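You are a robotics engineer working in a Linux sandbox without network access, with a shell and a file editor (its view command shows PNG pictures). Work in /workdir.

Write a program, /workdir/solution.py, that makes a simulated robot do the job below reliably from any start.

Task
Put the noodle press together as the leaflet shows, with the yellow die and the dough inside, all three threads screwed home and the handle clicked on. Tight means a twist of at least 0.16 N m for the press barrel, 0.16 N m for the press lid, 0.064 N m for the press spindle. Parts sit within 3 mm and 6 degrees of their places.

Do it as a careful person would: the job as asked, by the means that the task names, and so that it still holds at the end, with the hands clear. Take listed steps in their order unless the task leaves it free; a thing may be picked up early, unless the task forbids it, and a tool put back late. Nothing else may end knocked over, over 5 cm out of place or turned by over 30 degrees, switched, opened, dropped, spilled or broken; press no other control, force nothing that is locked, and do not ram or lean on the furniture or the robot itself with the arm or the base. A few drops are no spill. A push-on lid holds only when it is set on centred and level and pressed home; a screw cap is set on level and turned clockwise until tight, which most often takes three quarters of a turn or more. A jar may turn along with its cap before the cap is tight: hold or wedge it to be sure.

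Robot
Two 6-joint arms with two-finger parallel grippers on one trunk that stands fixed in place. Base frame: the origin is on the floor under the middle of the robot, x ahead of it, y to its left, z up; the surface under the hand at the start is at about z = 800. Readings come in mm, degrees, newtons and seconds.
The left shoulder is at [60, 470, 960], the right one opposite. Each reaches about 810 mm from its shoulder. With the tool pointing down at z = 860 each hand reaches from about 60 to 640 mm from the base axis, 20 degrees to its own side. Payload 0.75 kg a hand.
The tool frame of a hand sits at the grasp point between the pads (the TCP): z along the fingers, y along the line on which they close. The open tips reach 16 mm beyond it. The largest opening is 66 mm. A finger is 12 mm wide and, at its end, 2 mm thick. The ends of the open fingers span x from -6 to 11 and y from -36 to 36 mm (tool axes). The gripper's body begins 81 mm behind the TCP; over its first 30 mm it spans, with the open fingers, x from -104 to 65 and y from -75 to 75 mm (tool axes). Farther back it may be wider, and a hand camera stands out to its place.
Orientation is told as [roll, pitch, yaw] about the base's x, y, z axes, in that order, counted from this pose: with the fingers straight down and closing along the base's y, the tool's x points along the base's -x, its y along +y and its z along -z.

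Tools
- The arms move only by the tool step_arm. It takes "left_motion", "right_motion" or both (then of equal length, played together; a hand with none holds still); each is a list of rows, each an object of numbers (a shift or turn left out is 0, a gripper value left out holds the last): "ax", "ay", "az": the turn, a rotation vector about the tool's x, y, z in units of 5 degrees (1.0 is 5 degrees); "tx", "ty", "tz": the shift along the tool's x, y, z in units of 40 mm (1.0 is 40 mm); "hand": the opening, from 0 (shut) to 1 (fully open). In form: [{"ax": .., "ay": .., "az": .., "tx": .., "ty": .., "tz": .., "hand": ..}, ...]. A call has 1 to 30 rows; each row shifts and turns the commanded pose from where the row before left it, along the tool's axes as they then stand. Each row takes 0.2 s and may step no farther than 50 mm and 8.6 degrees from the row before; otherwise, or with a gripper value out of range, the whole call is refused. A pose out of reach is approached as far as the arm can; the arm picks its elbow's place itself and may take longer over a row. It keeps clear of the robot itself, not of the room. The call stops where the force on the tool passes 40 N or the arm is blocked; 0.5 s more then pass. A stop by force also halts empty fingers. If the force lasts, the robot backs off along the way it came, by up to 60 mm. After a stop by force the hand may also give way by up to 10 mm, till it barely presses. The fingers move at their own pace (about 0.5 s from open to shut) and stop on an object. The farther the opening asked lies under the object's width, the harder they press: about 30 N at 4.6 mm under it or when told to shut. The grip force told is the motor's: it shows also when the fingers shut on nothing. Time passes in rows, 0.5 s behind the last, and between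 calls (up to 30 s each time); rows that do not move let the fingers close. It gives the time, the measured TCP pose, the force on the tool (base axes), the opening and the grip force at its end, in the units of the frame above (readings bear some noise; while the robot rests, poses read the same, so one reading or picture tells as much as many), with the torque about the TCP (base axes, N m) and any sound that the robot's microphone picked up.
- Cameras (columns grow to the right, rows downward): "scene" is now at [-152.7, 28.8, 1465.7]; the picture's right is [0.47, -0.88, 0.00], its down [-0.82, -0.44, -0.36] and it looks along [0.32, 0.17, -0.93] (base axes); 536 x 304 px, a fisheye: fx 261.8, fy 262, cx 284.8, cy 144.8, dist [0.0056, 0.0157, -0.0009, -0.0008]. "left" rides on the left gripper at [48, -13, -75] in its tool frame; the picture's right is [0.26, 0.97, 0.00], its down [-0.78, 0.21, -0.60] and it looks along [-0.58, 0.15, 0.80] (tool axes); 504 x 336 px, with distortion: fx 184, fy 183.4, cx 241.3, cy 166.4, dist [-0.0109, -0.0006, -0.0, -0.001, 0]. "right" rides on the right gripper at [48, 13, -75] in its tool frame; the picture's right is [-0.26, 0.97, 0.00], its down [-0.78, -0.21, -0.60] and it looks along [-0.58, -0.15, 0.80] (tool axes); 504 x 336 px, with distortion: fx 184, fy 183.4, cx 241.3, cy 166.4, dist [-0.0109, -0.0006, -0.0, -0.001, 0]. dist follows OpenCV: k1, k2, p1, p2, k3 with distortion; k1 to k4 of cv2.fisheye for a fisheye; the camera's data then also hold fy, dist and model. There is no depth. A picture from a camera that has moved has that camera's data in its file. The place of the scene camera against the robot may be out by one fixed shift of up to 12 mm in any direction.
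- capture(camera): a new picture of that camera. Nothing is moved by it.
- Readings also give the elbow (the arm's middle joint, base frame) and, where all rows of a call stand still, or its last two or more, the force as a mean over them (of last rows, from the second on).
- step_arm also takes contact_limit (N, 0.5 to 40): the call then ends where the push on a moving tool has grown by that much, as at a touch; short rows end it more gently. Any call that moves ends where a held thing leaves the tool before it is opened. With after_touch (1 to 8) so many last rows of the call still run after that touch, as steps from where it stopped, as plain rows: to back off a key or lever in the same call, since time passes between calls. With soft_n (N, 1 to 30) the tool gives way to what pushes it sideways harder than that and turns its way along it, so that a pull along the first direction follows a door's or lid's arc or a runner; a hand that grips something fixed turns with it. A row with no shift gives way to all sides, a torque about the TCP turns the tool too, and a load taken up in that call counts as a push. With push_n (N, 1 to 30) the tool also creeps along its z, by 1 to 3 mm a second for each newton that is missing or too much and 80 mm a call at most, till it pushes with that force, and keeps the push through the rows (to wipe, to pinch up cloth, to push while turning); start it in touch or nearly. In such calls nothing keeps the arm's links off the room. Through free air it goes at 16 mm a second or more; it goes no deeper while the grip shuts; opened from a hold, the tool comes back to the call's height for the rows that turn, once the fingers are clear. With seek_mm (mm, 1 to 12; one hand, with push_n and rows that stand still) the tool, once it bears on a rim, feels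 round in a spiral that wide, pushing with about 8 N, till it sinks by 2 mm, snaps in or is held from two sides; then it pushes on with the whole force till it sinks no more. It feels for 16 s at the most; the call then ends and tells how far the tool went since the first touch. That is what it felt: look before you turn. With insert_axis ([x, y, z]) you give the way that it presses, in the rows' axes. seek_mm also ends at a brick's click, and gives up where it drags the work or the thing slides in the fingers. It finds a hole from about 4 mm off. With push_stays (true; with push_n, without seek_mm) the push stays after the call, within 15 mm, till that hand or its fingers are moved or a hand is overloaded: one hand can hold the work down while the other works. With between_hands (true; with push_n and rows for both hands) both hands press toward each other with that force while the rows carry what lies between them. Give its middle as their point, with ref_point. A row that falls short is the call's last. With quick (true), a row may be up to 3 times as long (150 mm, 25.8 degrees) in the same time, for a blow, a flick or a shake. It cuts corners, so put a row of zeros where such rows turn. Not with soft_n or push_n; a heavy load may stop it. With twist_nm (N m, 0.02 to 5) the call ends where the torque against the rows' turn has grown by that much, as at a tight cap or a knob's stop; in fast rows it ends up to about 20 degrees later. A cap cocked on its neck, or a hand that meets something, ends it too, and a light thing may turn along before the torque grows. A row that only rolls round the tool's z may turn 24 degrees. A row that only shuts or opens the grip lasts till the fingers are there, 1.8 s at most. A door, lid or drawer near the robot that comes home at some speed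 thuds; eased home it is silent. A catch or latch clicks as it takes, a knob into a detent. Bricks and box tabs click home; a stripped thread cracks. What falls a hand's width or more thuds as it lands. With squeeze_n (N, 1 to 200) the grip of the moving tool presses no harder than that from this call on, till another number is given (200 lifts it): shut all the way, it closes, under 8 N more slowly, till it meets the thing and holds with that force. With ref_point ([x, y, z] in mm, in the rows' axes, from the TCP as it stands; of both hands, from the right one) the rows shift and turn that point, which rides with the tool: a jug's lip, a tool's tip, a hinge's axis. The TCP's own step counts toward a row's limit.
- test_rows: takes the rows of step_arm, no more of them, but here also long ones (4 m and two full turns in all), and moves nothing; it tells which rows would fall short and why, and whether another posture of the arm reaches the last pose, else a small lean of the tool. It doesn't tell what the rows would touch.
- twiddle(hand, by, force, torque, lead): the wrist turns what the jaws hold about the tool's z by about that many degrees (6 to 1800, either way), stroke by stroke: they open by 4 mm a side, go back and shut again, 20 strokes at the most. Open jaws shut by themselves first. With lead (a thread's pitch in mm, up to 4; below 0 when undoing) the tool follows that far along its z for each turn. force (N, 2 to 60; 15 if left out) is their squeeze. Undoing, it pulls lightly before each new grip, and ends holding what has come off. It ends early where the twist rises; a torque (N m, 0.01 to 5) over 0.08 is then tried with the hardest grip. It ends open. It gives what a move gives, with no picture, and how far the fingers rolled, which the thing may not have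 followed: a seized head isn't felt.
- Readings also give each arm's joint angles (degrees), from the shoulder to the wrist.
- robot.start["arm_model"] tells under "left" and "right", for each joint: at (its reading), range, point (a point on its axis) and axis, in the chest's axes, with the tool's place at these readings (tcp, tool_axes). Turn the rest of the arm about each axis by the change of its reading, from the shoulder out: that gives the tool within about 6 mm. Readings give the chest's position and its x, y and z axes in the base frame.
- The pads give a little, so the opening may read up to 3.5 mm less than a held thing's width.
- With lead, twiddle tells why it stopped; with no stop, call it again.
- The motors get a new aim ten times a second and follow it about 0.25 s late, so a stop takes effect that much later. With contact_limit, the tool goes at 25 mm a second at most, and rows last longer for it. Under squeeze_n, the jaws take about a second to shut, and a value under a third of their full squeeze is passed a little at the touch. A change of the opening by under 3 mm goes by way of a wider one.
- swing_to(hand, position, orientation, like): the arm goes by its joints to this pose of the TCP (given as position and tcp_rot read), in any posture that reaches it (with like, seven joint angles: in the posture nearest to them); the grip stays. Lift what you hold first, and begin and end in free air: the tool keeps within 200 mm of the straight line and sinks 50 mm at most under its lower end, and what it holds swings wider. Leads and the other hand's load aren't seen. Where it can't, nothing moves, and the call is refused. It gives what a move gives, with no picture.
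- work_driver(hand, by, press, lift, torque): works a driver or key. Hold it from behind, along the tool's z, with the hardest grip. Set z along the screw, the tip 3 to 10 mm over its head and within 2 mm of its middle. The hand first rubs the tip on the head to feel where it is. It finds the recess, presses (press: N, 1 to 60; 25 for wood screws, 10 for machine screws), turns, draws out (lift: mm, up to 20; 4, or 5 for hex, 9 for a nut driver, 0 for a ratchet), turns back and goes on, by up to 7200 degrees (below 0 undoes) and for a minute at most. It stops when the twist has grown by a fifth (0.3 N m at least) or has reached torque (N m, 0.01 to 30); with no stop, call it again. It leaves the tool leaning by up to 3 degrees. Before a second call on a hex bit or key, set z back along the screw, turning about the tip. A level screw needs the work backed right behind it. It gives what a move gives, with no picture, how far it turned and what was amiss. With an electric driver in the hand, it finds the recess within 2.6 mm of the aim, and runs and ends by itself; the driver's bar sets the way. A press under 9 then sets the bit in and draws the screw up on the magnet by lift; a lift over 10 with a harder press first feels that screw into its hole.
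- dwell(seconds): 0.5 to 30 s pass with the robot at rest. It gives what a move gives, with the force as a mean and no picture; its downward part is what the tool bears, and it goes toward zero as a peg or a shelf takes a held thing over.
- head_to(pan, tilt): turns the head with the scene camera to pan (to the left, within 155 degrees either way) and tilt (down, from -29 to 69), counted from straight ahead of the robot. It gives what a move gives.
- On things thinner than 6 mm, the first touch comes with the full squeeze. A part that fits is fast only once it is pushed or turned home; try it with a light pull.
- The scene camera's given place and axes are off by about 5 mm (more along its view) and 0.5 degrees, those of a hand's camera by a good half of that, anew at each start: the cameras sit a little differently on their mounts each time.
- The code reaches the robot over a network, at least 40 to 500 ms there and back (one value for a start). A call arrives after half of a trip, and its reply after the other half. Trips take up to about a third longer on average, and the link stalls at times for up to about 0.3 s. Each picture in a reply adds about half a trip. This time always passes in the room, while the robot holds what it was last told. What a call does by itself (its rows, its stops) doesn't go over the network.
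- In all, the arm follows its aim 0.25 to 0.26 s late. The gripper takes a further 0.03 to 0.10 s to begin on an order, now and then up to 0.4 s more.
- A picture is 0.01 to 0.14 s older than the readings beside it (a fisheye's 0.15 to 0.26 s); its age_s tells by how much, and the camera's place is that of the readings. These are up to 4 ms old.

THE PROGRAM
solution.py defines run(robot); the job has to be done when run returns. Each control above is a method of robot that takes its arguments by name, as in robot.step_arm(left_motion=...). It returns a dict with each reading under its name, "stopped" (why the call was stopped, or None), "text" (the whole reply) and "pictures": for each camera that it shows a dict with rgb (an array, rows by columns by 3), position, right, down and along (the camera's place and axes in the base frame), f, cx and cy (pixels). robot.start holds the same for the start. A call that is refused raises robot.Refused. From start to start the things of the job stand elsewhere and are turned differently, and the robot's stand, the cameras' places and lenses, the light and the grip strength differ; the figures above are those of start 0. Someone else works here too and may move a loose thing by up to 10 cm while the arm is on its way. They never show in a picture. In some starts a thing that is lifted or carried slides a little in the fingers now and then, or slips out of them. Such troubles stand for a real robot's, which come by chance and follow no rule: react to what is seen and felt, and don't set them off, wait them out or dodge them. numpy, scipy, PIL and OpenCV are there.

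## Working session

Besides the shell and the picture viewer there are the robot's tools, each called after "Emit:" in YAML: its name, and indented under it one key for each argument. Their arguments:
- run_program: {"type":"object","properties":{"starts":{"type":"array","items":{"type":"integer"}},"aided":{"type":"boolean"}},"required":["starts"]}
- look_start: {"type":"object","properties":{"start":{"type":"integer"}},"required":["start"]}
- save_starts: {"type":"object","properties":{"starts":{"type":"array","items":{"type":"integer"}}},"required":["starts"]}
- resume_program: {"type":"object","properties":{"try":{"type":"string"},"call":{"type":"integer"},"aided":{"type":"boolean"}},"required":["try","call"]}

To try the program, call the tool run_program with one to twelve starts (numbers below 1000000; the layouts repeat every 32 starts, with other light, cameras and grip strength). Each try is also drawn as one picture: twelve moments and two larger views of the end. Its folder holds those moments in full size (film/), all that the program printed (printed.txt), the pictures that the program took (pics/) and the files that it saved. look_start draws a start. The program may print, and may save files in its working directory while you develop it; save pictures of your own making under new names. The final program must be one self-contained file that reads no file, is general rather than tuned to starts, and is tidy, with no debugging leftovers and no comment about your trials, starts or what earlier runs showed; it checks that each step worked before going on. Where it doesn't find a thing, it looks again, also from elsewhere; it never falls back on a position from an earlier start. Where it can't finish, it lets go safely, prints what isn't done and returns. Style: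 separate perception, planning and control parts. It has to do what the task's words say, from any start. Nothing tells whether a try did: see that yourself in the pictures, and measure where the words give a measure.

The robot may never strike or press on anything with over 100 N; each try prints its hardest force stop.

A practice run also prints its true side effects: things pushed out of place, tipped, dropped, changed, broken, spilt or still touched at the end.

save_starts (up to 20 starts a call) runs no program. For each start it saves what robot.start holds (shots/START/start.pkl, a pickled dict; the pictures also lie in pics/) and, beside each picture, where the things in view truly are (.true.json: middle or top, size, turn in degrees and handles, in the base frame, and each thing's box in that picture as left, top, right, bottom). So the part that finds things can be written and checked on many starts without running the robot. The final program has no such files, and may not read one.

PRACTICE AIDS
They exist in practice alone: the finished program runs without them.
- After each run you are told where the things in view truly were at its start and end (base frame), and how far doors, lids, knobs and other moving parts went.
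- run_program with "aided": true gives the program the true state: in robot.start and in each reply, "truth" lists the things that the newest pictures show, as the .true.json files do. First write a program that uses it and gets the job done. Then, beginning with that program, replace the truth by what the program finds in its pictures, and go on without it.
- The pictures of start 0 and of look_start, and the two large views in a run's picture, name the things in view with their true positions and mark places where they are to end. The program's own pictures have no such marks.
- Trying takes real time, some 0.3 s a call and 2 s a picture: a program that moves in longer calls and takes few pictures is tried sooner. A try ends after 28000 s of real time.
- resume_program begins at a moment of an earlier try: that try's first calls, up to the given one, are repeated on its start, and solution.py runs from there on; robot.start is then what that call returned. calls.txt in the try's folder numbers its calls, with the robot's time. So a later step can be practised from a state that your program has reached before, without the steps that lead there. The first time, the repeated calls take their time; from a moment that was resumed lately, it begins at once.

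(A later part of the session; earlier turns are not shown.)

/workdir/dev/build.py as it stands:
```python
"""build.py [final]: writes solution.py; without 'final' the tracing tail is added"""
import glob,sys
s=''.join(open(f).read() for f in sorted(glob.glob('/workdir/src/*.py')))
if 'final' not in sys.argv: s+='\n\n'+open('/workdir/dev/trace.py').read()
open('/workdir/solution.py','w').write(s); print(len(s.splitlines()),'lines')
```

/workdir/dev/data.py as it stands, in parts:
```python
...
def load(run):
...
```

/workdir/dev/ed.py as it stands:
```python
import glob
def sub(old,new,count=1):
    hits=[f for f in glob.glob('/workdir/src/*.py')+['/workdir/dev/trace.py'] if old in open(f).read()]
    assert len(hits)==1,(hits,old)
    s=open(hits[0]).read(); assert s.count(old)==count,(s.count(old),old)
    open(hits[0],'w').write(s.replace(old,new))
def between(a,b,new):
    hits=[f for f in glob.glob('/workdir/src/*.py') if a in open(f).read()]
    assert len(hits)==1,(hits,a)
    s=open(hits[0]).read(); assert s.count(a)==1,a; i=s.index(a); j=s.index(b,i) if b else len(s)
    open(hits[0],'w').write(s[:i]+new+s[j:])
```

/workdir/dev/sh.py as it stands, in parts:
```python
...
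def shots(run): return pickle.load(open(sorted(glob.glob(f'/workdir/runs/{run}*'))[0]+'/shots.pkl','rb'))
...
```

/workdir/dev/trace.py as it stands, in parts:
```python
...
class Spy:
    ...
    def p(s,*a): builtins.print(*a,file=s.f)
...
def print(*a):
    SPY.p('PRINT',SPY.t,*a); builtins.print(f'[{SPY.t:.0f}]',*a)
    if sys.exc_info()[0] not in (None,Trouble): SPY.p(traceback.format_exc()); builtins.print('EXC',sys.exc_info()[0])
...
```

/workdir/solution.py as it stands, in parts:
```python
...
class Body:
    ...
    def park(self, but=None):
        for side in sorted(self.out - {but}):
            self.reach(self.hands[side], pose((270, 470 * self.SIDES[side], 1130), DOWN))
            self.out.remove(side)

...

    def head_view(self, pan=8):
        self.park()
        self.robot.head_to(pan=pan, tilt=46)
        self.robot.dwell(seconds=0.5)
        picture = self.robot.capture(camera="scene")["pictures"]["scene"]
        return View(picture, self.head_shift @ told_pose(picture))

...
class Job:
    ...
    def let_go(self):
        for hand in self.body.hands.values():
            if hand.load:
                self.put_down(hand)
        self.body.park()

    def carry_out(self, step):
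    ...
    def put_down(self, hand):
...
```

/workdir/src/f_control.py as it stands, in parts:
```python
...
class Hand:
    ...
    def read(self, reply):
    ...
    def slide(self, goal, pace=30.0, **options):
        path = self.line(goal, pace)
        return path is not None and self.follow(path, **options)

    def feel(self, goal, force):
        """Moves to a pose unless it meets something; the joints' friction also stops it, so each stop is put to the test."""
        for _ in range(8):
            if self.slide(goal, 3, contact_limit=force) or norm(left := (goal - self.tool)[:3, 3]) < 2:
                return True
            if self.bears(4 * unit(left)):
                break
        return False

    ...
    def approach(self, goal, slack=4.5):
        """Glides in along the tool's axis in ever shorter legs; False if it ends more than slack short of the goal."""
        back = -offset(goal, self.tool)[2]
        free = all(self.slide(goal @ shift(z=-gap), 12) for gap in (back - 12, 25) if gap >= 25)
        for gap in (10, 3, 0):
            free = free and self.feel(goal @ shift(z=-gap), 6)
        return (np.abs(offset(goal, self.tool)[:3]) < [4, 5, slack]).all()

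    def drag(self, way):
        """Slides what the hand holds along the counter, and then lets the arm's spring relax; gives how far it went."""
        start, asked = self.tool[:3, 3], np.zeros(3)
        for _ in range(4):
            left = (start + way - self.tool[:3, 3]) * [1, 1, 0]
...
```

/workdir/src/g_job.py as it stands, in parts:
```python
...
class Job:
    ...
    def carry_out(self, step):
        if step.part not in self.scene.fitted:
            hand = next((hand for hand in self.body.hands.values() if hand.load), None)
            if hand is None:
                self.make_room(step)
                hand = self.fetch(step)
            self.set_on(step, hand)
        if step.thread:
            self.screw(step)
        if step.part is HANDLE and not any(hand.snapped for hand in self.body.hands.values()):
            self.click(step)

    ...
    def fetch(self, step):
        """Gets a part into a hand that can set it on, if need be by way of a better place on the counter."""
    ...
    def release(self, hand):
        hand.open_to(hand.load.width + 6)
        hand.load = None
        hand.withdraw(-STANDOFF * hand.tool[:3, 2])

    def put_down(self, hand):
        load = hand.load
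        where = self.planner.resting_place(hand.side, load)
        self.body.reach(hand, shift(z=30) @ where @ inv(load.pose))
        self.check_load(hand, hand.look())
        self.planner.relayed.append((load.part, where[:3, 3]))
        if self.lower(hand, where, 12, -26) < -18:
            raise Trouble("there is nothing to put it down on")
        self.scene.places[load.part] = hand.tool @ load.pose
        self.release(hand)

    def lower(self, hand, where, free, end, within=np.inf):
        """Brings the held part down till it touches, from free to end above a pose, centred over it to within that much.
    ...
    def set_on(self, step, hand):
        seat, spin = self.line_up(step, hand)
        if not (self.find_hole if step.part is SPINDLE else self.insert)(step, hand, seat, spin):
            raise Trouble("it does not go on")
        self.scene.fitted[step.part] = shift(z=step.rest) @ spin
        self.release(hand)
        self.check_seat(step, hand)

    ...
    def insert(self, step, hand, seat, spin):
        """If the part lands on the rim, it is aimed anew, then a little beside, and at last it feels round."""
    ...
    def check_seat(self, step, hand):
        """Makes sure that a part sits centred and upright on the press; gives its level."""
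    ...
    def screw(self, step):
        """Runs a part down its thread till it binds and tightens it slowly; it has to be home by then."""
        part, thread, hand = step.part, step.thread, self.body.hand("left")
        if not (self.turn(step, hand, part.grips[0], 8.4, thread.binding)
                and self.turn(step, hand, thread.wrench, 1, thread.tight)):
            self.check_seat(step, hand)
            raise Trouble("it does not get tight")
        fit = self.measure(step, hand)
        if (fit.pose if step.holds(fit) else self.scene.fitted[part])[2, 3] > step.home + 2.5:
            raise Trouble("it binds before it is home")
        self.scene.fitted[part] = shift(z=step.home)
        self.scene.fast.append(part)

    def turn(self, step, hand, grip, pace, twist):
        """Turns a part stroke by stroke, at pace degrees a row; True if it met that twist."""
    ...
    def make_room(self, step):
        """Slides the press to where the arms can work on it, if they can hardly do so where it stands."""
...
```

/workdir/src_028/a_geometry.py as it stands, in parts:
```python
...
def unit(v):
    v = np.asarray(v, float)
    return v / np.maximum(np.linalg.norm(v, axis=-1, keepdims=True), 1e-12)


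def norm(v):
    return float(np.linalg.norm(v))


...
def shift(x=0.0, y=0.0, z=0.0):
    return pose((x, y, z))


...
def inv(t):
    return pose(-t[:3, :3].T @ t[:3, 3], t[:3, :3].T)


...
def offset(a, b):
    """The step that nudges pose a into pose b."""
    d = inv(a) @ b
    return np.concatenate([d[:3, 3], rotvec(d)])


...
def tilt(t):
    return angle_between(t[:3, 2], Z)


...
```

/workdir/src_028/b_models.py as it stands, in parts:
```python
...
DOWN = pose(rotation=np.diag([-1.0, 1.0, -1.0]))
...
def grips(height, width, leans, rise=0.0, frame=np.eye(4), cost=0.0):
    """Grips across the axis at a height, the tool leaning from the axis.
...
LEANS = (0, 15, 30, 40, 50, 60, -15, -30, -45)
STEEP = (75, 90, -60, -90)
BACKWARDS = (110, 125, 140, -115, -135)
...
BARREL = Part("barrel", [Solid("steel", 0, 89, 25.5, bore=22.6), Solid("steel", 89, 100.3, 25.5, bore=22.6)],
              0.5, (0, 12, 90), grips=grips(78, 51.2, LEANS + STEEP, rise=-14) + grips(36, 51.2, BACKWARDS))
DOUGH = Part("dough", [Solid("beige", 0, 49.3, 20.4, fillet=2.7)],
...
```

```bash
cd /workdir; python3 - <<'EOF'
import sys; sys.path.insert(0,'/workdir/dev')
from ed import *
sub('''        for _ in range(8):
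            if self.slide(goal, 3, contact_limit=force) or norm(left := (goal - self.tool)[:3, 3]) < 2:
                return True
''','''        ahead = unit((goal - self.tool)[:3, 3])
        for _ in range(8):
            if self.slide(goal, 3, contact_limit=force) or (left := (goal - self.tool)[:3, 3]) @ ahead < 2:
                return True
''')
sub('''            free = free and self.feel(goal @ shift(z=-gap), 6)
        return (np.abs(offset(goal, self.tool)[:3]) < [4, 5, slack]).all()
''','''            free = free and self.feel(goal @ shift(z=-gap), 6)
        for _ in range(3):
            if (there := (np.abs(offset(goal, self.tool)[:3]) < [4, 5, slack]).all()) or not free:
                break
            self.slide(goal, 3, contact_limit=8)
        return there
''')
sub('''grips=grips(78, 51.2, LEANS + STEEP, rise=-14) + grips(36, 51.2, BACKWARDS))''',
'''grips=grips(78, 51.2, LEANS[:6] + STEEP, rise=-14) + grips(36, 51.2, BACKWARDS)
              + grips(78, 51.2, LEANS[6:], rise=-14, cost=2))       # with these the camera looks into the bore''')
sub('''        if step.part not in self.scene.fitted:
            hand = next((hand for hand in self.body.hands.values() if hand.load), None)
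            if hand is None:
                self.make_room(step)
                hand = self.fetch(step)
            self.set_on(step, hand)
''','''        hand = self.body.hand(min(self.body.out, default="left"))
        if step.part not in self.scene.fitted:
            if not hand.load:
                self.make_room(step)
                hand = self.fetch(step)
            self.set_on(step, hand)
        self.check_seat(step, hand)
''')
sub('''        self.release(hand)
        self.check_seat(step, hand)
''','''        self.release(hand)
''')
sub('''                and self.turn(step, hand, thread.wrench, 1, thread.tight)):
            self.check_seat(step, hand)
''','''                and self.turn(step, hand, thread.wrench, 1, thread.tight)):
''')
EOF
python3 dev/build.py; cd dev; cat mc.py | head -30
```

```text
2528 lines
from why import *
import random
rng=np.random.default_rng(int(sys.argv[1])); N=int(sys.argv[2])
for k in range(N):
    run=rng.choice(['024_start13','024_start3','024_start17','024_start6','025_start9','025_start12'])
    S=shots(run); i=next(i for i,s in enumerate(S) if 'die' in s.get('fitted',{}))
    sc,pl,S=scene_of(run,i)
    step=STEPS[rng.integers(7)]; part=step.part
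    before=STEPS[:STEPS.index(step)]
    sc.fitted={s.part:shift(z=s.home) for s in before}; sc.fast=[s.part for s in before if s.thread]
    for s in before+(step,): sc.places.pop(s.part,None)
    t=rng.choice([a for a in part.tilts]+[0])
    while True:
        p=np.array([rng.uniform(sc.ground.edge+20,620),rng.uniform(-380,590),800+10*rng.integers(2)])
        w=pose(p)@part.resting(t,rng.uniform(0,360))
        if min(norm(p[:2]-[60,470]),norm(p[:2]-[60,-470]))<700 and clearance(apply(w,part.skin),sc.things()).min()>12: break
    if len(sys.argv)>3 and str(k) not in sys.argv[3:]: continue
    sc.places[part]=w; msg=[]; t0=time.process_time(); ok=False
    for leg in range(5):
        c,g,direct=pl.fetching(step)
        if g is None:
            msg.append('NONE'); pickle.dump((run,i,step.part.name,{p.name:x for p,x in sc.places.items()}),open(f'/tmp/mc_{sys.argv[1]}_{k}.pkl','wb')); break
        msg.append(f"{'D' if direct else 'R'}{c:.1f}{g.side[0]}{tilt(g.grip.tool@DOWN)*np.sign(g.grip.tool[0,2]+1e-9):.0f}")
        if direct: ok=True; break
        del sc.places[part]; w2=pl.resting_place(g.side,Load(part,inv(g.grip.tool),g.grip.width,None)); sc.places[part]=w2; msg.append(f"t{tilt(w2):.0f}@{w2[0,3]:.0f},{w2[1,3]:.0f}")
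        if tilt(w2)<60: sc.places[part]=pose(np.r_[part.middle(w2)[:2],part.lowest(w2)])@turn(Z,heading(w2[:3,0]))
    print('ok  ' if ok else 'FAIL',k,run[9:],part.name,f"t{t} hd{heading(w[:3,2]):.0f}",p.astype(int),f"r{min(norm(p[:2]-[60,470]),norm(p[:2]-[60,-470])):.0f}",*msg,f"{time.process_time()-t0:.0f}s",flush=True)
```

```bash
cd /workdir; python3 - <<'EOF'
import sys; sys.path.insert(0,'/workdir/dev')
from ed import *
sub('''        hand = self.body.hand(min(self.body.out, default="left"))
''','''        hand = self.body.busy_hand()
''')
sub('''        for hand in self.body.hands.values():
            if hand.load:
                self.put_down(hand)
        self.body.park()
''','''        hand = self.body.busy_hand()
        if hand.load:
            self.put_down(hand)
        self.body.park()
''')
sub('''    def head_view(self, pan=8):''','''    def busy_hand(self):
        """The hand that holds something, else the one that is out."""
        return self.hand(max(self.SIDES, key=lambda side: (self.hands[side].load is not None, side in self.out, side == "left")))

    def head_view(self, pan=8):''')
EOF
python3 dev/build.py; python3 -m pyflakes solution.py 2>/dev/null | head; python3 -c "import solution"; rm -rf src_030; cp -r src src_030
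```

```text
2532 lines
```

Emit:
run_program:
  starts: [1,5,7,19,20,21,23,24,26,27,28,29]
  aided: true

```text
start 1: the program ran to its end; ended at 1075 s after 511 calls; force stops 0; side effects: none; picture: runs/030_start1/film.png
truly, at the start (base frame, mm): noodle press stand middle [455.0, 198.0, 841.0], turned -88.0 degrees; yellow noodle die middle [460.0, 578.0, 808.0], turned -80.0 degrees; dough log middle [322.0, 280.0, 825.0], turned 102.0 degrees; press piston middle [335.0, 137.0, 812.0], turned -154.0 degrees; press barrel middle [586.0, -12.0, 850.0], turned 34.0 degrees; press lid middle [445.0, -212.0, 821.0], turned 68.0 degrees; press spindle middle [387.0, 67.0, 846.0], turned -150.0 degrees; press handle middle [311.0, -148.0, 816.0], turned 100.0 degrees; white draining board middle [425.0, -75.0, 820.0], turned -90.0 degrees; blue noodle die middle [380.0, 340.0, 818.0], turned -90.0 degrees; white draining board middle [425.0, 415.0, 805.0], turned -90.0 degrees; green noodle die middle [380.0, 490.0, 818.0], turned -90.0 degrees
truly, at the end (base frame, mm): noodle press stand middle [452.0, 196.0, 841.0], turned -90.0 degrees; press barrel middle [452.0, 196.0, 920.0], turned -104.0 degrees; press lid middle [452.0, 196.0, 974.0], turned -143.0 degrees; press spindle middle [452.0, 196.0, 1013.0], turned -103.0 degrees; press handle middle [452.0, 196.0, 1061.0], turned 90.0 degrees; green noodle die middle [380.0, 490.0, 818.0], turned -90.0 degrees; blue noodle die middle [380.0, 340.0, 818.0], turned -90.0 degrees; white draining board middle [425.0, 415.0, 805.0], turned -90.0 degrees
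truly, parts that move: kitchen scale tare button slides from 0 (shut) to 2 (open) mm: -0 at the start, -0 to -0 on the way, -0 at the end; kettle switch turns from 0 (shut) to 14 (open) degrees: 0 at the start, 0 to 0 on the way, 0 at the end; kettle lid turns from 0 (shut) to 82 (open) degrees: -0 at the start, -0 to -0 on the way, -0 at the end; left wide cupboard door turns from 0 (shut) to 108 (open) degrees: 0 at the start, 0 to 0 on the way, 0 at the end; top drawer slides from 0 (shut) to 595 (open) mm: 0 at the start, 0 to 0 on the way, 0 at the end; right wide cupboard door turns from 0 (shut) to 108 (open) degrees: 0 at the start, 0 to 0 on the way, 0 at the end; carton flap turns from 0 (shut) to 170 (open) degrees: 0 at the start, 0 to 0 on the way, 0 at the end; second drawer slides from 0 (shut) to 595 (open) mm: 0 at the start, 0 to 0 on the way, 0 at the end
[1075] The press is put together.

start 5: the program ran to its end; ended at 1142 s after 526 calls; force stops 0; side effects: none; picture: runs/030_start5/film.png
truly, at the start (base frame, mm): noodle press stand middle [463.0, 154.0, 841.0], turned 85.0 degrees; yellow noodle die middle [549.0, 509.0, 818.0], turned -79.0 degrees; dough log middle [437.0, 401.0, 835.0], turned 174.0 degrees; press piston middle [668.0, 221.0, 812.0], turned 166.0 degrees; press barrel middle [548.0, -11.0, 860.0], turned 118.0 degrees; press lid middle [550.0, -152.0, 825.0], turned 96.0 degrees; press spindle middle [463.0, -129.0, 856.0], turned -152.0 degrees; press handle middle [386.0, -80.0, 826.0], turned -64.0 degrees; blue noodle die middle [426.0, 327.0, 818.0], turned -91.0 degrees; white draining board middle [473.0, 401.0, 805.0], turned -91.0 degrees; green noodle die middle [430.0, 477.0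, 818.0], turned -91.0 degrees
truly, at the end (base frame, mm): noodle press stand middle [445.0, 171.0, 841.0], turned 82.0 degrees; press barrel middle [445.0, 171.0, 920.0], turned 125.0 degrees; press lid middle [445.0, 171.0, 974.0], turned -54.0 degrees; press spindle middle [445.0, 171.0, 1013.0], turned -84.0 degrees; press handle middle [445.0, 171.0, 1061.0], turned -98.0 degrees; green noodle die middle [430.0, 477.0, 818.0], turned -91.0 degrees; blue noodle die middle [426.0, 327.0, 818.0], turned -91.0 degrees; white draining board middle [473.0, 401.0, 805.0], turned -91.0 degrees
truly, parts that move: kettle switch turns from 0 (shut) to 14 (open) degrees: 0 at the start, 0 to 0 on the way, 0 at the end; kitchen scale tare button slides from 0 (shut) to 2 (open) mm: -0 at the start, -0 to -0 on the way, -0 at the end; kettle lid turns from 0 (shut) to 82 (open) degrees: -0 at the start, -0 to -0 on the way, -0 at the end; top drawer slides from 0 (shut) to 595 (open) mm: 0 at the start, 0 to 0 on the way, 0 at the end; left wide cupboard door turns from 0 (shut) to 108 (open) degrees: 0 at the start, 0 to 0 on the way, 0 at the end; second drawer slides from 0 (shut) to 595 (open) mm: 0 at the start, 0 to 0 on the way, 0 at the end
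[1142] The press is put together.

start 7: the program ran to its end; ended at 962 s after 465 calls; force stops 0; side effects: none; picture: runs/030_start7/film.png
truly, at the start (base frame, mm): noodle press stand middle [400.0, 102.0, 841.0], turned -104.0 degrees; yellow noodle die middle [370.0, 536.0, 808.0], turned -168.0 degrees; dough log middle [384.0, 355.0, 835.0], turned -165.0 degrees; press piston middle [496.0, 239.0, 819.0], turned 78.0 degrees; press barrel middle [441.0, -105.0, 860.0], turned -22.0 degrees; press lid middle [366.0, -211.0, 825.0], turned -38.0 degrees; press spindle middle [541.0, 180.0, 846.0], turned 7.0 degrees; press handle middle [533.0, 52.0, 816.0], turned -94.0 degrees; blue noodle die middle [380.0, 283.0, 818.0], turned -87.0 degrees; white draining board middle [421.0, 360.0, 805.0], turned -87.0 degrees; white draining board middle [426.0, -167.0, 820.0], turned -101.0 degrees; green noodle die middle [372.0, 433.0, 818.0], turned -87.0 degrees; noodle press leaflet middle [640.0, 485.0, 933.0], turned -90.0 degrees; large folded baking paper sheet middle [632.0, 75.0, 800.0], its own corners [[553.0, -105.0, 800.0], [553.0, -105.0, 800.0], [552.0, 255.0, 800.0], [552.0, 255.0, 800.0]], 52% lying open
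truly, at the end (base frame, mm): noodle press stand middle [391.0, 100.0, 841.0], turned -109.0 degrees; press barrel middle [391.0, 100.0, 920.0], turned -138.0 degrees; press lid middle [391.0, 100.0, 974.0], turned -152.0 degrees; press spindle middle [391.0, 100.0, 1013.0], turned -78.0 degrees; press handle middle [391.0, 100.0, 1061.0], turned -108.0 degrees; green noodle die middle [372.0, 433.0, 818.0], turned -87.0 degrees; white draining board middle [421.0, 360.0, 805.0], turned -87.0 degrees; blue noodle die middle [380.0, 283.0, 818.0], turned -87.0 degrees; noodle press leaflet middle [640.0, 485.0, 933.0], turned -90.0 degrees
truly, parts that move: kettle switch turns from 0 (shut) to 14 (open) degrees: 0 at the start, 0 to 0 on the way, 0 at the end; kitchen scale tare button slides from 0 (shut) to 2 (open) mm: -0 at the start, -0 to -0 on the way, -0 at the end; left wide cupboard door turns from 0 (shut) to 108 (open) degrees: 0 at the start, 0 to 0 on the way, 0 at the end; top drawer slides from 0 (shut) to 595 (open) mm: 0 at the start, 0 to 0 on the way, 0 at the end; kettle lid turns from 0 (shut) to 82 (open) degrees: -0 at the start, -0 to -0 on the way, -0 at the end
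[962] The press is put together.

start 19: the program ran to its end; ended at 971 s after 518 calls; force stops 0; side effects: none; picture: runs/030_start19/film.png
truly, at the start (base frame, mm): noodle press stand middle [433.0, 69.0, 841.0], turned 22.0 degrees; yellow noodle die middle [429.0, 230.0, 818.0], turned 14.0 degrees; dough log middle [497.0, 329.0, 835.0], turned -178.0 degrees; press piston middle [481.0, 439.0, 818.0], turned 166.0 degrees; press barrel middle [519.0, -138.0, 860.0], turned -48.0 degrees; press lid middle [440.0, -344.0, 815.0], turned -99.0 degrees; press spindle middle [360.0, -67.0, 856.0], turned -79.0 degrees; press handle middle [418.0, -176.0, 826.0], turned -126.0 degrees; white draining board middle [425.0, -175.0, 820.0], turned -90.0 degrees; blue noodle die middle [366.0, 248.0, 818.0], turned -96.0 degrees; white draining board middle [418.0, 319.0, 805.0], turned -96.0 degrees; green noodle die middle [381.0, 398.0, 818.0], turned -96.0 degrees; large folded baking paper sheet middle [632.0, 25.0, 800.0], its own corners [[553.0, -155.0, 800.0], [553.0, -155.0, 800.0], [552.0, 205.0, 800.0], [552.0, 205.0, 800.0]], 52% lying open
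truly, at the end (base frame, mm): noodle press stand middle [399.0, 97.0, 841.0], turned 21.0 degrees; press barrel middle [399.0, 97.0, 920.0], turned -151.0 degrees; press lid middle [399.0, 97.0, 974.0], turned 144.0 degrees; press spindle middle [399.0, 97.0, 1013.0], turned -67.0 degrees; press handle middle [399.0, 97.0, 1061.0], turned -170.0 degrees; green noodle die middle [381.0, 398.0, 818.0], turned -96.0 degrees; white draining board middle [418.0, 319.0, 805.0], turned -96.0 degrees; blue noodle die middle [366.0, 248.0, 818.0], turned -96.0 degrees; noodle press leaflet middle [640.0, 435.0, 933.0], turned -90.0 degrees; dish cloth middle [199.0, 775.0, 811.0], its own corners [[146.0, 809.0, 801.0], [131.0, 741.0, 803.0], [226.0, 664.0, 803.0], [305.0, 872.0, 801.0]], 51% lying open
truly, parts that move: kettle switch turns from 0 (shut) to 14 (open) degrees: 0 at the start, 0 to 0 on the way, 0 at the end; kettle lid turns from 0 (shut) to 82 (open) degrees: -0 at the start, -0 to -0 on the way, -0 at the end; kitchen scale tare button slides from 0 (shut) to 2 (open) mm: -0 at the start, -0 to -0 on the way, -0 at the end; top drawer slides from 0 (shut) to 595 (open) mm: 0 at the start, 0 to 0 on the way, 0 at the end; second drawer slides from 0 (shut) to 595 (open) mm: 0 at the start, 0 to 0 on the way, 0 at the end
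[971] The press is put together.

start 20: the program ran to its end; ended at 1004 s after 499 calls; force stops 0; side effects: none; picture: runs/030_start20/film.png
truly, at the start (base frame, mm): noodle press stand middle [428.0, 70.0, 841.0], turned -91.0 degrees; yellow noodle die middle [608.0, 99.0, 808.0], turned 169.0 degrees; dough log middle [471.0, 216.0, 835.0], turned -173.0 degrees; press piston middle [386.0, 462.0, 812.0], turned 175.0 degrees; press barrel middle [441.0, -330.0, 850.0], turned 99.0 degrees; press lid middle [390.0, -66.0, 825.0], turned -77.0 degrees; press spindle middle [320.0, 47.0, 846.0], turned -3.0 degrees; press handle middle [351.0, -192.0, 826.0], turned -155.0 degrees; blue noodle die middle [374.0, 239.0, 818.0], turned -89.0 degrees; white draining board middle [425.0, -175.0, 820.0], turned -90.0 degrees; white draining board middle [418.0, 315.0, 805.0], turned -89.0 degrees; green noodle die middle [371.0, 389.0, 818.0], turned -89.0 degrees; large folded baking paper sheet middle [632.0, 25.0, 800.0], its own corners [[553.0, -155.0, 800.0], [553.0, -155.0, 800.0], [552.0, 205.0, 800.0], [552.0, 205.0, 800.0]], 52% lying open
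truly, at the end (base frame, mm): noodle press stand middle [426.0, 69.0, 841.0], turned -93.0 degrees; press barrel middle [426.0, 69.0, 920.0], turned 37.0 degrees; press lid middle [426.0, 69.0, 974.0], turned -165.0 degrees; press spindle middle [426.0, 70.0, 1033.0], turned -14.0 degrees; press handle middle [351.0, -192.0, 826.0], turned -155.0 degrees; green noodle die middle [371.0, 389.0, 818.0], turned -89.0 degrees; white draining board middle [418.0, 315.0, 805.0], turned -89.0 degrees; blue noodle die middle [374.0, 239.0, 818.0], turned -89.0 degrees; noodle press leaflet middle [640.0, 435.0, 933.0], turned -90.0 degrees; dish cloth middle [199.0, 775.0, 811.0], its own corners [[146.0, 809.0, 801.0], [131.0, 741.0, 803.0], [226.0, 664.0, 803.0], [305.0, 872.0, 801.0]], 51% lying open
truly, parts that move: kettle switch turns from 0 (shut) to 14 (open) degrees: 0 at the start, 0 to 0 on the way, 0 at the end; kettle lid turns from 0 (shut) to 82 (open) degrees: -0 at the start, -0 to -0 on the way, -0 at the end; kitchen scale tare button slides from 0 (shut) to 2 (open) mm: -0 at the start, -0 to -0 on the way, -0 at the end; top drawer slides from 0 (shut) to 595 (open) mm: 0 at the start, 0 to 0 on the way, 0 at the end; second drawer slides from 0 (shut) to 595 (open) mm: 0 at the start, 0 to 0 on the way, 0 at the end; carton flap turns from 0 (shut) to 170 (open) degrees: 0 at the start, 0 to 0 on the way, 0 at the end; left wide cupboard door turns from 0 (shut) to 108 (open) degrees: 0 at the start, 0 to 0 on the way, 0 at the end; right wide cupboard door turns from 0 (shut) to 108 (open) degrees: 0 at the start, 0 to 0 on the way, 0 at the end
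[329] barrel: there is no way for the arm
[668] lid: the fingers met something on the way to it
[762] lid: there is no way for the arm
[770] lid: there is no way for the arm
[977] spindle: the hand does not get over it to turn it
[982] spindle: the hand does not get over it to turn it
[986] spindle: the hand does not get over it to turn it
[990] spindle: the hand does not get over it to turn it
[993] spindle: the hand does not get over it to turn it
[996] spindle: the hand does not get over it to turn it
[1004] Not done: spindle, handle

start 21: the program ran to its end; ended at 1032 s after 502 calls; force stops 0; side effects: none; picture: runs/030_start21/film.png
truly, at the start (base frame, mm): noodle press stand middle [312.0, 109.0, 841.0], turned -83.0 degrees; yellow noodle die middle [387.0, 409.0, 818.0], turned -68.0 degrees; dough log middle [382.0, 547.0, 820.0], turned -176.0 degrees; press piston middle [214.0, 267.0, 817.0], turned -129.0 degrees; press barrel middle [490.0, 84.0, 850.0], turned -169.0 degrees; press lid middle [382.0, -61.0, 825.0], turned 108.0 degrees; press spindle middle [216.0, -193.0, 846.0], turned 143.0 degrees; press handle middle [360.0, -292.0, 816.0], turned 152.0 degrees; white draining board middle [335.0, -123.0, 820.0], turned -91.0 degrees; blue noodle die middle [281.0, 302.0, 818.0], turned -86.0 degrees; white draining board middle [322.0, 380.0, 805.0], turned -86.0 degrees; large folded baking paper sheet middle [532.0, 75.0, 800.0], its own corners [[453.0, -105.0, 800.0], [453.0, -105.0, 800.0], [452.0, 255.0, 800.0], [452.0, 255.0, 800.0]], 52% lying open; green noodle die middle [272.0, 452.0, 818.0], turned -86.0 degrees; noodle press leaflet middle [540.0, 485.0, 933.0], turned -90.0 degrees
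truly, at the end (base frame, mm): noodle press stand middle [313.0, 109.0, 841.0], turned -83.0 degrees; press barrel middle [313.0, 109.0, 920.0], turned -177.0 degrees; press lid middle [313.0, 109.0, 974.0], turned 128.0 degrees; press spindle middle [313.0, 109.0, 1013.0], turned 104.0 degrees; press handle middle [313.0, 109.0, 1061.0], turned 97.0 degrees; green noodle die middle [272.0, 452.0, 818.0], turned -86.0 degrees; white draining board middle [322.0, 380.0, 805.0], turned -86.0 degrees; blue noodle die middle [281.0, 302.0, 818.0], turned -86.0 degrees; noodle press leaflet middle [540.0, 485.0, 933.0], turned -90.0 degrees
truly, parts that move: kitchen scale tare button slides from 0 (shut) to 2 (open) mm: -0 at the start, -0 to -0 on the way, -0 at the end; kettle switch turns from 0 (shut) to 14 (open) degrees: 0 at the start, 0 to 0 on the way, 0 at the end; kettle lid turns from 0 (shut) to 82 (open) degrees: -0 at the start, -0 to -0 on the way, -0 at the end; carton flap turns from 0 (shut) to 170 (open) degrees: 0 at the start, 0 to 0 on the way, 0 at the end
[1032] The press is put together.

start 23: the program ran to its end; ended at 1245 s after 662 calls; force stops 0; side effects: none; picture: runs/030_start23/film.png
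truly, at the start (base frame, mm): noodle press stand middle [421.0, 56.0, 841.0], turned -8.0 degrees; yellow noodle die middle [433.0, 202.0, 808.0], turned -171.0 degrees; dough log middle [482.0, 403.0, 835.0], turned 110.0 degrees; press piston middle [458.0, 339.0, 822.0], turned 93.0 degrees; press barrel middle [565.0, -13.0, 850.0], turned -96.0 degrees; press lid middle [502.0, -219.0, 825.0], turned 154.0 degrees; press spindle middle [487.0, -74.0, 856.0], turned -73.0 degrees; press handle middle [431.0, -270.0, 826.0], turned 94.0 degrees; white draining board middle [425.0, -175.0, 820.0], turned -90.0 degrees; blue noodle die middle [357.0, 285.0, 818.0], turned -90.0 degrees; white draining board middle [403.0, 360.0, 805.0], turned -90.0 degrees; green noodle die middle [358.0, 435.0, 818.0], turned -90.0 degrees; large folded baking paper sheet middle [632.0, 25.0, 800.0], its own corners [[553.0, -155.0, 800.0], [553.0, -155.0, 800.0], [552.0, 205.0, 800.0], [552.0, 205.0, 800.0]], 52% lying open
truly, at the end (base frame, mm): noodle press stand middle [401.0, 117.0, 841.0], turned -2.0 degrees; press barrel middle [401.0, 117.0, 920.0], turned -140.0 degrees; press lid middle [401.0, 117.0, 974.0], turned -147.0 degrees; press spindle middle [401.0, 117.0, 1013.0], turned -108.0 degrees; press handle middle [401.0, 117.0, 1061.0], turned 178.0 degrees; green noodle die middle [358.0, 435.0, 818.0], turned -90.0 degrees; white draining board middle [403.0, 360.0, 805.0], turned -90.0 degrees; blue noodle die middle [357.0, 285.0, 818.0], turned -90.0 degrees; noodle press leaflet middle [640.0, 435.0, 933.0], turned -90.0 degrees; dish cloth middle [199.0, 775.0, 811.0], its own corners [[146.0, 809.0, 801.0], [131.0, 741.0, 803.0], [226.0, 664.0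, 803.0], [305.0, 872.0, 801.0]], 51% lying open
truly, parts that move: kettle switch turns from 0 (shut) to 14 (open) degrees: 0 at the start, 0 to 0 on the way, 0 at the end; kettle lid turns from 0 (shut) to 82 (open) degrees: -0 at the start, -0 to -0 on the way, -0 at the end; kitchen scale tare button slides from 0 (shut) to 2 (open) mm: -0 at the start, -0 to -0 on the way, -0 at the end; top drawer slides from 0 (shut) to 595 (open) mm: 0 at the start, 0 to 0 on the way, 0 at the end; right wide cupboard door turns from 0 (shut) to 108 (open) degrees: 0 at the start, 0 to 0 on the way, 0 at the end
[972] spindle: it does not go on
[1245] The press is put together.

start 24: the program ran to its end; ended at 640 s after 247 calls; force stops 0; side effects: none; picture: runs/030_start24/film.png
truly, at the start (base frame, mm): noodle press stand middle [435.0, 120.0, 841.0], turned -90.0 degrees; yellow noodle die middle [326.0, 119.0, 808.0], turned -82.0 degrees; dough log middle [479.0, 389.0, 835.0], turned -114.0 degrees; press piston middle [590.0, 66.0, 812.0], turned 79.0 degrees; press barrel middle [413.0, -207.0, 860.0], turned 137.0 degrees; press lid middle [467.0, -111.0, 825.0], turned -136.0 degrees; press spindle middle [489.0, 240.0, 846.0], turned -96.0 degrees; press handle middle [309.0, -195.0, 816.0], turned -95.0 degrees; white draining board middle [445.0, -110.0, 820.0], turned -89.0 degrees; blue noodle die middle [378.0, 305.0, 818.0], turned -88.0 degrees; white draining board middle [420.0, 381.0, 805.0], turned -88.0 degrees; green noodle die middle [373.0, 455.0, 818.0], turned -88.0 degrees; large folded baking paper sheet middle [632.0, 75.0, 800.0], its own corners [[553.0, -105.0, 800.0], [553.0, -105.0, 800.0], [552.0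, 255.0, 800.0], [552.0, 255.0, 800.0]], 52% lying open
truly, at the end (base frame, mm): noodle press stand middle [373.0, 119.0, 841.0], turned -87.0 degrees; yellow noodle die middle [404.0, 92.0, 808.0], turned -81.0 degrees; dough log middle [479.0, 389.0, 835.0], turned -114.0 degrees; press piston middle [590.0, 66.0, 812.0], turned 79.0 degrees; press barrel middle [413.0, -207.0, 860.0], turned 137.0 degrees; press lid middle [467.0, -111.0, 825.0], turned -136.0 degrees; press spindle middle [489.0, 240.0, 846.0], turned -96.0 degrees; press handle middle [309.0, -195.0, 816.0], turned -95.0 degrees; green noodle die middle [373.0, 455.0, 818.0], turned -88.0 degrees; blue noodle die middle [378.0, 305.0, 818.0], turned -88.0 degrees; white draining board middle [420.0, 381.0, 805.0], turned -88.0 degrees; noodle press leaflet middle [640.0, 485.0, 933.0], turned -90.0 degrees
truly, parts that move: kettle switch turns from 0 (shut) to 14 (open) degrees: 0 at the start, 0 to 0 on the way, 0 at the end; kettle lid turns from 0 (shut) to 82 (open) degrees: -0 at the start, -0 to -0 on the way, -0 at the end; kitchen scale tare button slides from 0 (shut) to 2 (open) mm: -0 at the start, -0 to -0 on the way, -0 at the end; right wide cupboard door turns from 0 (shut) to 108 (open) degrees: 0 at the start, 0 to 0 on the way, 0 at the end
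[185] die: the fingers did not close on it as they should
[265] die: there is no way to grasp it
[392] die: there is no way to grasp it
[467] die: there is no way to grasp it
[542] die: there is no way to grasp it
[622] die: there is no way to grasp it
[640] Not done: die, barrel, dough, piston, lid, spindle, handle

start 26: the program ran to its end; ended at 1082 s after 530 calls; force stops 0; side effects: none; picture: runs/030_start26/film.png
truly, at the start (base frame, mm): noodle press stand middle [335.0, 120.0, 841.0], turned -90.0 degrees; yellow noodle die middle [237.0, 358.0, 818.0], turned 151.0 degrees; dough log middle [216.0, 146.0, 825.0], turned -152.0 degrees; press piston middle [473.0, 98.0, 812.0], turned 111.0 degrees; press barrel middle [508.0, 223.0, 850.0], turned -166.0 degrees; press lid middle [263.0, -49.0, 823.0], turned -136.0 degrees; press spindle middle [566.0, 121.0, 811.0], turned -23.0 degrees; press handle middle [252.0, -205.0, 826.0], turned -96.0 degrees; white draining board middle [341.0, -159.0, 820.0], turned -97.0 degrees; noodle press leaflet middle [533.0, 503.0, 933.0], turned -90.0 degrees; green noodle die middle [280.0, 440.0, 818.0], turned -90.0 degrees; white draining board middle [325.0, 365.0, 805.0], turned -90.0 degrees; blue noodle die middle [280.0, 290.0, 818.0], turned -90.0 degrees; large folded baking paper sheet middle [533.0, 75.0, 800.0], its own corners [[454.0, -105.0, 800.0], [454.0, -105.0, 800.0], [452.0, 255.0, 800.0], [452.0, 255.0, 800.0]], 52% lying open; kettle lid middle [751.0, 335.0, 1015.0], turned to -0.0 degrees (shut 0.0, open 82.0)
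truly, at the end (base frame, mm): noodle press stand middle [332.0, 120.0, 841.0], turned -91.0 degrees; press barrel middle [332.0, 120.0, 920.0], turned 10.0 degrees; press lid middle [332.0, 120.0, 974.0], turned -145.0 degrees; press spindle middle [332.0, 120.0, 1013.0], turned -90.0 degrees; press handle middle [332.0, 120.0, 1061.0], turned 89.0 degrees; green noodle die middle [280.0, 440.0, 818.0], turned -90.0 degrees; white draining board middle [325.0, 365.0, 805.0], turned -90.0 degrees; blue noodle die middle [280.0, 290.0, 818.0], turned -90.0 degrees; noodle press leaflet middle [533.0, 503.0, 933.0], turned -90.0 degrees
truly, parts that move: kettle lid turns from 0 (shut) to 82 (open) degrees: -0 at the start, -0 to -0 on the way, -0 at the end; kitchen scale tare button slides from 0 (shut) to 2 (open) mm: -0 at the start, -0 to -0 on the way, -0 at the end; kettle switch turns from 0 (shut) to 14 (open) degrees: 0 at the start, 0 to 0 on the way, 0 at the end
[1082] The press is put together.

start 27: the program ran to its end; ended at 1051 s after 480 calls; force stops 0; side effects: none; picture: runs/030_start27/film.png
truly, at the start (base frame, mm): noodle press stand middle [318.0, 169.0, 841.0], turned -46.0 degrees; yellow noodle die middle [318.0, 413.0, 818.0], turned -137.0 degrees; dough log middle [402.0, 337.0, 835.0], turned 15.0 degrees; press piston middle [214.0, 372.0, 818.0], turned 173.0 degrees; press barrel middle [360.0, -28.0, 860.0], turned -37.0 degrees; press lid middle [413.0, -115.0, 825.0], turned 85.0 degrees; press spindle middle [221.0, -122.0, 846.0], turned 135.0 degrees; press handle middle [329.0, -148.0, 826.0], turned -67.0 degrees; white draining board middle [325.0, -75.0, 820.0], turned -90.0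 degrees; blue noodle die middle [280.0, 340.0, 818.0], turned -90.0 degrees; white draining board middle [325.0, 415.0, 805.0], turned -90.0 degrees; green noodle die middle [280.0, 490.0, 818.0], turned -90.0 degrees; large folded baking paper sheet middle [532.0, 125.0, 800.0], its own corners [[453.0, -55.0, 800.0], [453.0, -55.0, 800.0], [452.0, 305.0, 800.0], [452.0, 305.0, 800.0]], 52% lying open; noodle press leaflet middle [540.0, 535.0, 933.0], turned -90.0 degrees; kettle switch middle [653.0, 333.0, 838.0], turned to 0.0 degrees (shut 0.0, open 14.0); unwrapped baking paper roll middle [665.0, -115.0, 825.0], turned 0.0 degrees
truly, at the end (base frame, mm): noodle press stand middle [318.0, 169.0, 841.0], turned -46.0 degrees; press piston middle [317.0, 169.0, 954.0], turned -126.0 degrees; press barrel middle [318.0, 169.0, 920.0], turned 6.0 degrees; press lid middle [318.0, 169.0, 974.0], turned 23.0 degrees; press spindle middle [221.0, -122.0, 846.0], turned 135.0 degrees; press handle middle [329.0, -148.0, 826.0], turned -67.0 degrees; green noodle die middle [280.0, 490.0, 818.0], turned -90.0 degrees; white draining board middle [325.0, 415.0, 805.0], turned -90.0 degrees; blue noodle die middle [280.0, 340.0, 818.0], turned -90.0 degrees; noodle press leaflet middle [540.0, 535.0, 933.0], turned -90.0 degrees
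truly, parts that move: kettle switch turns from 0 (shut) to 14 (open) degrees: 0 at the start, 0 to 0 on the way, 0 at the end; kitchen scale tare button slides from 0 (shut) to 2 (open) mm: -0 at the start, -0 to -0 on the way, -0 at the end; kettle lid turns from 0 (shut) to 82 (open) degrees: -0 at the start, -0 to -0 on the way, -0 at the end
[495] lid: the fingers met something on the way to it
[704] spindle: the spindle is not to be seen
[767] spindle: the spindle is not to be seen
[829] spindle: the spindle is not to be seen
[891] spindle: the spindle is not to be seen
[953] spindle: the spindle is not to be seen
[1015] spindle: the spindle is not to be seen
[1051] Not done: spindle, handle

start 28: the program ran to its end; ended at 1275 s after 583 calls; force stops 0; side effects: none; picture: runs/030_start28/film.png
truly, at the start (base frame, mm): noodle press stand middle [382.0, 68.0, 841.0], turned 0.0 degrees; yellow noodle die middle [376.0, 197.0, 814.0], turned 68.0 degrees; dough log middle [380.0, 296.0, 835.0], turned 165.0 degrees; press piston middle [252.0, 293.0, 817.0], turned 46.0 degrees; press barrel middle [326.0, -151.0, 860.0], turned 90.0 degrees; press lid middle [445.0, -283.0, 821.0], turned 17.0 degrees; press spindle middle [278.0, -327.0, 846.0], turned -37.0 degrees; press handle middle [440.0, -172.0, 826.0], turned 20.0 degrees; blue noodle die middle [317.0, 253.0, 818.0], turned -96.0 degrees; white draining board middle [370.0, 323.0, 805.0], turned -96.0 degrees; white draining board middle [353.0, -155.0, 820.0], turned -90.0 degrees; green noodle die middle [334.0, 402.0, 818.0], turned -96.0 degrees; large folded baking paper sheet middle [582.0, 25.0, 800.0], its own corners [[503.0, -155.0, 800.0], [503.0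, -155.0, 800.0], [502.0, 205.0, 800.0], [502.0, 205.0, 800.0]], 52% lying open; noodle press leaflet middle [590.0, 435.0, 933.0], turned -90.0 degrees; kettle switch middle [703.0, 232.0, 838.0], turned to 0.0 degrees (shut 0.0, open 14.0)
truly, at the end (base frame, mm): noodle press stand middle [364.0, 85.0, 841.0], turned -2.0 degrees; press barrel middle [364.0, 85.0, 920.0], turned 94.0 degrees; press lid middle [364.0, 85.0, 974.0], turned 95.0 degrees; press spindle middle [364.0, 85.0, 1013.0], turned 167.0 degrees; press handle middle [364.0, 85.0, 1061.0], turned -1.0 degrees; green noodle die middle [334.0, 402.0, 818.0], turned -96.0 degrees; white draining board middle [370.0, 323.0, 805.0], turned -96.0 degrees; blue noodle die middle [317.0, 253.0, 818.0], turned -96.0 degrees; noodle press leaflet middle [590.0, 435.0, 933.0], turned -90.0 degrees
truly, parts that move: kettle switch turns from 0 (shut) to 14 (open) degrees: 0 at the start, 0 to 0 on the way, 0 at the end; kettle lid turns from 0 (shut) to 82 (open) degrees: -0 at the start, -0 to -0 on the way, -0 at the end; kitchen scale tare button slides from 0 (shut) to 2 (open) mm: -0 at the start, -0 to -0 on the way, -0 at the end; top drawer slides from 0 (shut) to 595 (open) mm: 0 at the start, 0 to 0 on the way, 0 at the end; left wide cupboard door turns from 0 (shut) to 108 (open) degrees: 0 at the start, 0 to 0 on the way, 0 at the end; second drawer slides from 0 (shut) to 595 (open) mm: 0 at the start, 0 to 0 on the way, 0 at the end
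[1275] The press is put together.

start 29: the program ran to its end; ended at 1245 s after 534 calls; force stops 0; side effects: none; picture: runs/030_start29/film.png
truly, at the start (base frame, mm): noodle press stand middle [434.0, 107.0, 841.0], turned -90.0 degrees; yellow noodle die middle [488.0, 235.0, 814.0], turned -109.0 degrees; dough log middle [343.0, 370.0, 835.0], turned -170.0 degrees; press piston middle [491.0, 438.0, 822.0], turned 79.0 degrees; press barrel middle [539.0, -311.0, 826.0], turned -165.0 degrees; press lid middle [409.0, -250.0, 823.0], turned -99.0 degrees; press spindle middle [318.0, 172.0, 846.0], turned 124.0 degrees; press handle middle [354.0, -112.0, 826.0], turned 68.0 degrees; white draining board middle [436.0, -125.0, 820.0], turned -94.0 degrees; blue noodle die middle [383.0, 287.0, 818.0], turned -92.0 degrees; white draining board middle [429.0, 361.0, 805.0], turned -92.0 degrees; green noodle die middle [386.0, 437.0, 818.0], turned -92.0 degrees
truly, at the end (base frame, mm): noodle press stand middle [439.0, 110.0, 841.0], turned -96.0 degrees; press barrel middle [439.0, 110.0, 920.0], turned 52.0 degrees; press lid middle [439.0, 110.0, 974.0], turned -16.0 degrees; press spindle middle [439.0, 110.0, 1013.0], turned 112.0 degrees; press handle middle [439.0, 110.0, 1061.0], turned 89.0 degrees; green noodle die middle [386.0, 437.0, 818.0], turned -92.0 degrees; blue noodle die middle [383.0, 287.0, 818.0], turned -92.0 degrees; white draining board middle [430.0, 361.0, 805.0], turned -92.0 degrees; noodle press leaflet middle [640.0, 485.0, 933.0], turned -90.0 degrees
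truly, parts that move: kettle switch turns from 0 (shut) to 14 (open) degrees: 0 at the start, 0 to 0 on the way, 0 at the end; kettle lid turns from 0 (shut) to 82 (open) degrees: -0 at the start, -0 to -0 on the way, -0 at the end; kitchen scale tare button slides from 0 (shut) to 2 (open) mm: -0 at the start, -0 to -0 on the way, -0 at the end; top drawer slides from 0 (shut) to 595 (open) mm: 0 at the start, 0 to 0 on the way, 0 at the end; carton flap turns from 0 (shut) to 170 (open) degrees: 0 at the start, 0 to 0 on the way, 0 at the end; second drawer slides from 0 (shut) to 595 (open) mm: 0 at the start, 0 to 0 on the way, 0 at the end; left wide cupboard door turns from 0 (shut) to 108 (open) degrees: 0 at the start, 0 to 0 on the way, 0 at the end; right wide cupboard door turns from 0 (shut) to 108 (open) degrees: 0 at the start, 0 to 0 on the way, 0 at the end
[1244] The press is put together.
```

```bash
cd /workdir/dev; W=170 ./s 030_start24 '^find ' 'no way to grasp' 60; echo; W=170 ./s 030_start27 '^find ' '> carry_out barrel' 12;  W=170 ./s 030_start27 '> carry_out spindle' 'END' 14; echo; ./l 030_start20 150 | grep 'dragging\|PRINT\|turning\|NO ROUTE\|carry_out'
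```

```text
find die s0.97 [325.9 116.2 807.1] t1 T[326 119 808] t0 y-82 z0
find lid s0.85 [465.3 -115.7 825.3] t0 T[467 -111 825] t0 y-136 z10
find handle s0.61 [310.5 -197.6 815.1] t5 T[309 -195 816] t0 y-95 z0
find barrel s0.78 [412.5 -210.6 860.3] t0 T[413 -207 860] t0 y137 z10
find dough s0.67 [482.9 387.2 832.6] t2 T[479 389 835] t0 y-114 z10
find piston s0.82 [591.9 60.4 811.5] t0 T[590 66 812] t0 y79 z0
find spindle s0.60 [491 237.3 844] t1 T[489 240 846] t0 y-96 z0
find holder s0.50 [395.7 -42.8 821.6] t3
> carry_out die t=124.2
dragging now 4.06 stay
@22 examine die r60 s0.98 [327.3 115.3 808] t1 T[326 119 808] t0 y-82 z0
direct 0.93 left w44 lean0 tool-tilt0 hd171
@23 refine pick n1 s0.99 sh1.00 d[0.1 0.1 -0.1 0.4 -2.6 0] 
refine pick n3 s0.99 sh1.00 d[0.2 0 -0.2 0.3 -1 0] 
approach True [0.7 0.2 -0.1 0.1 -0.2 -0] 
PRINT 184.8 die: the fingers did not close on it as they should
> carry_out die t=188.4
dragging now 4.06 stay
@25 examine die r60 s0.96 [404.6 88.3 807.3] t1 T[404 92 808] t0 y-81 z0
@27 examine die r60 s0.97 [405.6 87.5 808.4] t1 T[404 92 808] t0 y-81 z0
direct inf none
relay inf none
@36 find die s0.94 [404.1 88.1 808.8] t7 T[404 92 808] t0 y-81 z0
__init__ edge 292
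@38 examine die r60 s0.97 [404.8 87.6 807.7] t1 T[404 92 808] t0 y-81 z0
direct inf none
relay inf none
PRINT 264.9 die: there is no way to grasp it

find die s0.94 [317.2 414.6 815.6] t2 T[318 413 818] t0 y-137 z10
find lid s0.82 [413.8 -116.1 826.3] t2 T[413 -115 825] t0 y85 z10
find handle s0.52 [329.6 -148.1 824.8] t3 T[329 -148 826] t0 y-67 z10
find barrel s0.70 [360 -29.3 860.1] t0 T[360 -28 860] t0 y-37 z10
find dough s0.75 [401.7 336.2 833.7] t2 T[402 337 835] t0 y15 z10
find piston s0.59 [213.3 372.8 816.7] t16 T[214 372 818] t18 y173 z-1
find spindle s0.23 [247.2 -106.7 813.9] t81 T[221 -122 846] t0 y135 z0
find holder s0.48 [215.7 -118 822.8] t8 
> carry_out die t=111.8
dragging now 1.02 stay 
@22 examine die r60 s0.96 [320.5 411.2 817.1] t2 T[318 413 818] t0 y-137 z10
direct 0.93 left w44 lean0 tool-tilt0 hd-17
> carry_out spindle t=672.9
@90 find spindle s0.27 [675.4 29.8 817] t86 T[221 -122 846] t0 y135 z0
__init__ edge 192
PRINT 704.1 spindle: the spindle is not to be seen
> carry_out spindle t=737.3
@99 find spindle s0.22 [723.3 -202.5 822.1] t89 T[221 -122 846] t0 y135 z0
__init__ edge 192
PRINT 767.1 spindle: the spindle is not to be seen
> carry_out spindle t=800.3
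@108 find spindle s0.23 [602.7 -262.4 805.3] t93 T[221 -122 846] t0 y135 z0
__init__ edge 192 
PRINT 828.9 spindle: the spindle is not to be seen
> carry_out spindle t=862.1
@117 find spindle s0.27 [676.3 29.3 815.1] t87 T[221 -122 846] t0 y135 z0

> carry_out die t=111.8 cpu=68
dragging now 4.90 stay cpu1.8
> carry_out barrel t=195.3 cpu=81
PRINT 328.6 barrel: there is no way for the arm
> carry_out barrel t=331.6 cpu=109
> carry_out dough t=451.4 cpu=114
dragging now 4.92 stay cpu0.8
> carry_out piston t=561.9 cpu=132
dragging now 4.84 stay cpu0.9
> carry_out lid t=618.1 cpu=141
dragging now 4.81 stay cpu0.7
PRINT 667.6 lid: the fingers met something on the way to it
> carry_out lid t=671.5 cpu=150
dragging now 4.81 stay cpu1
turning left w26 lean2 tool-tilt2 hd-47 
PRINT 762.1 lid: there is no way for the arm
> carry_out lid t=766.5 cpu=163
turning left w26 lean2 tool-tilt2 hd-47 
PRINT 770.5 lid: there is no way for the arm
> carry_out lid t=775 cpu=164
turning left w26 lean2 tool-tilt2 hd-47 
> carry_out spindle t=907 cpu=171
turning none 
PRINT 977.1 spindle: the hand does not get over it to turn it
> carry_out spindle t=981.9 cpu=181
turning none 
PRINT 981.9 spindle: the hand does not get over it to turn it
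> carry_out spindle t=986.3 cpu=181
turning none 
PRINT 986.3 spindle: the hand does not get over it to turn it
> carry_out spindle t=989.5 cpu=182
turning none 
PRINT 989.5 spindle: the hand does not get over it to turn it
> carry_out spindle t=992.8 cpu=182
turning none 
PRINT 992.8 spindle: the hand does not get over it to turn it
> carry_out spindle t=996 cpu=183
turning none 
PRINT 996 spindle: the hand does not get over it to turn it
PRINT 1003.5 Not done: spindle handle
```

```bash
cd /workdir/dev; cat > t8.py <<'EOF'
from sh import *
import re
for d in sorted(glob.glob(f'/workdir/runs/{sys.argv[1]}_*')):
    L=open(d+'/log.txt').read()
    if 'set_on spindle' not in L: continue
    S=pickle.load(open(d+'/shots.pkl','rb'))
    for seg in L.split('> set_on spindle')[1:]:
        seg=re.split(r'> screw|> recover|> carry_out',seg)[0]
        idx=[int(x) for x in re.findall(r'capture \w+ (\d+)',seg)]; idx=[i for i in idx if S[i].get('load')]
        if not idx: continue
        s=S[idx[-1]]; t=inv(s['load'][1]); lean=tilt(t@DOWN)*(1 if t[2,0]<0 else -1)
        P=re.findall(r'\nlower ([\d.]+) .*?touch\[\S+ \S+ (\S+)\].*?sight \w* ?rel\[(\S+) (\S+) (\S+)\] t(\S+)',seg,re.S)
        z0=float(P[0][1]) if P else 0
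        print(d[14:],f"{s['cam'][0]}{lean:.0f}:",' '.join(f"{float(p[1])-z0:.1f}[{p[2]},{p[3]},{float(p[4])-180:.1f} t{p[5]}]" for p in P),'X' if 'PRINT' in seg else '')
EOF
python3 t8.py 030
```

```text
030_start1 l15:  
030_start19 l18:  
030_start20 l16:  
030_start21 l-50:  
030_start23 l-49:  X
030_start23 l-42:  
030_start26 l-90:  
030_start28 r-57:  
030_start29 l15:  
030_start5 l-50:  
030_start7 l16:  
```

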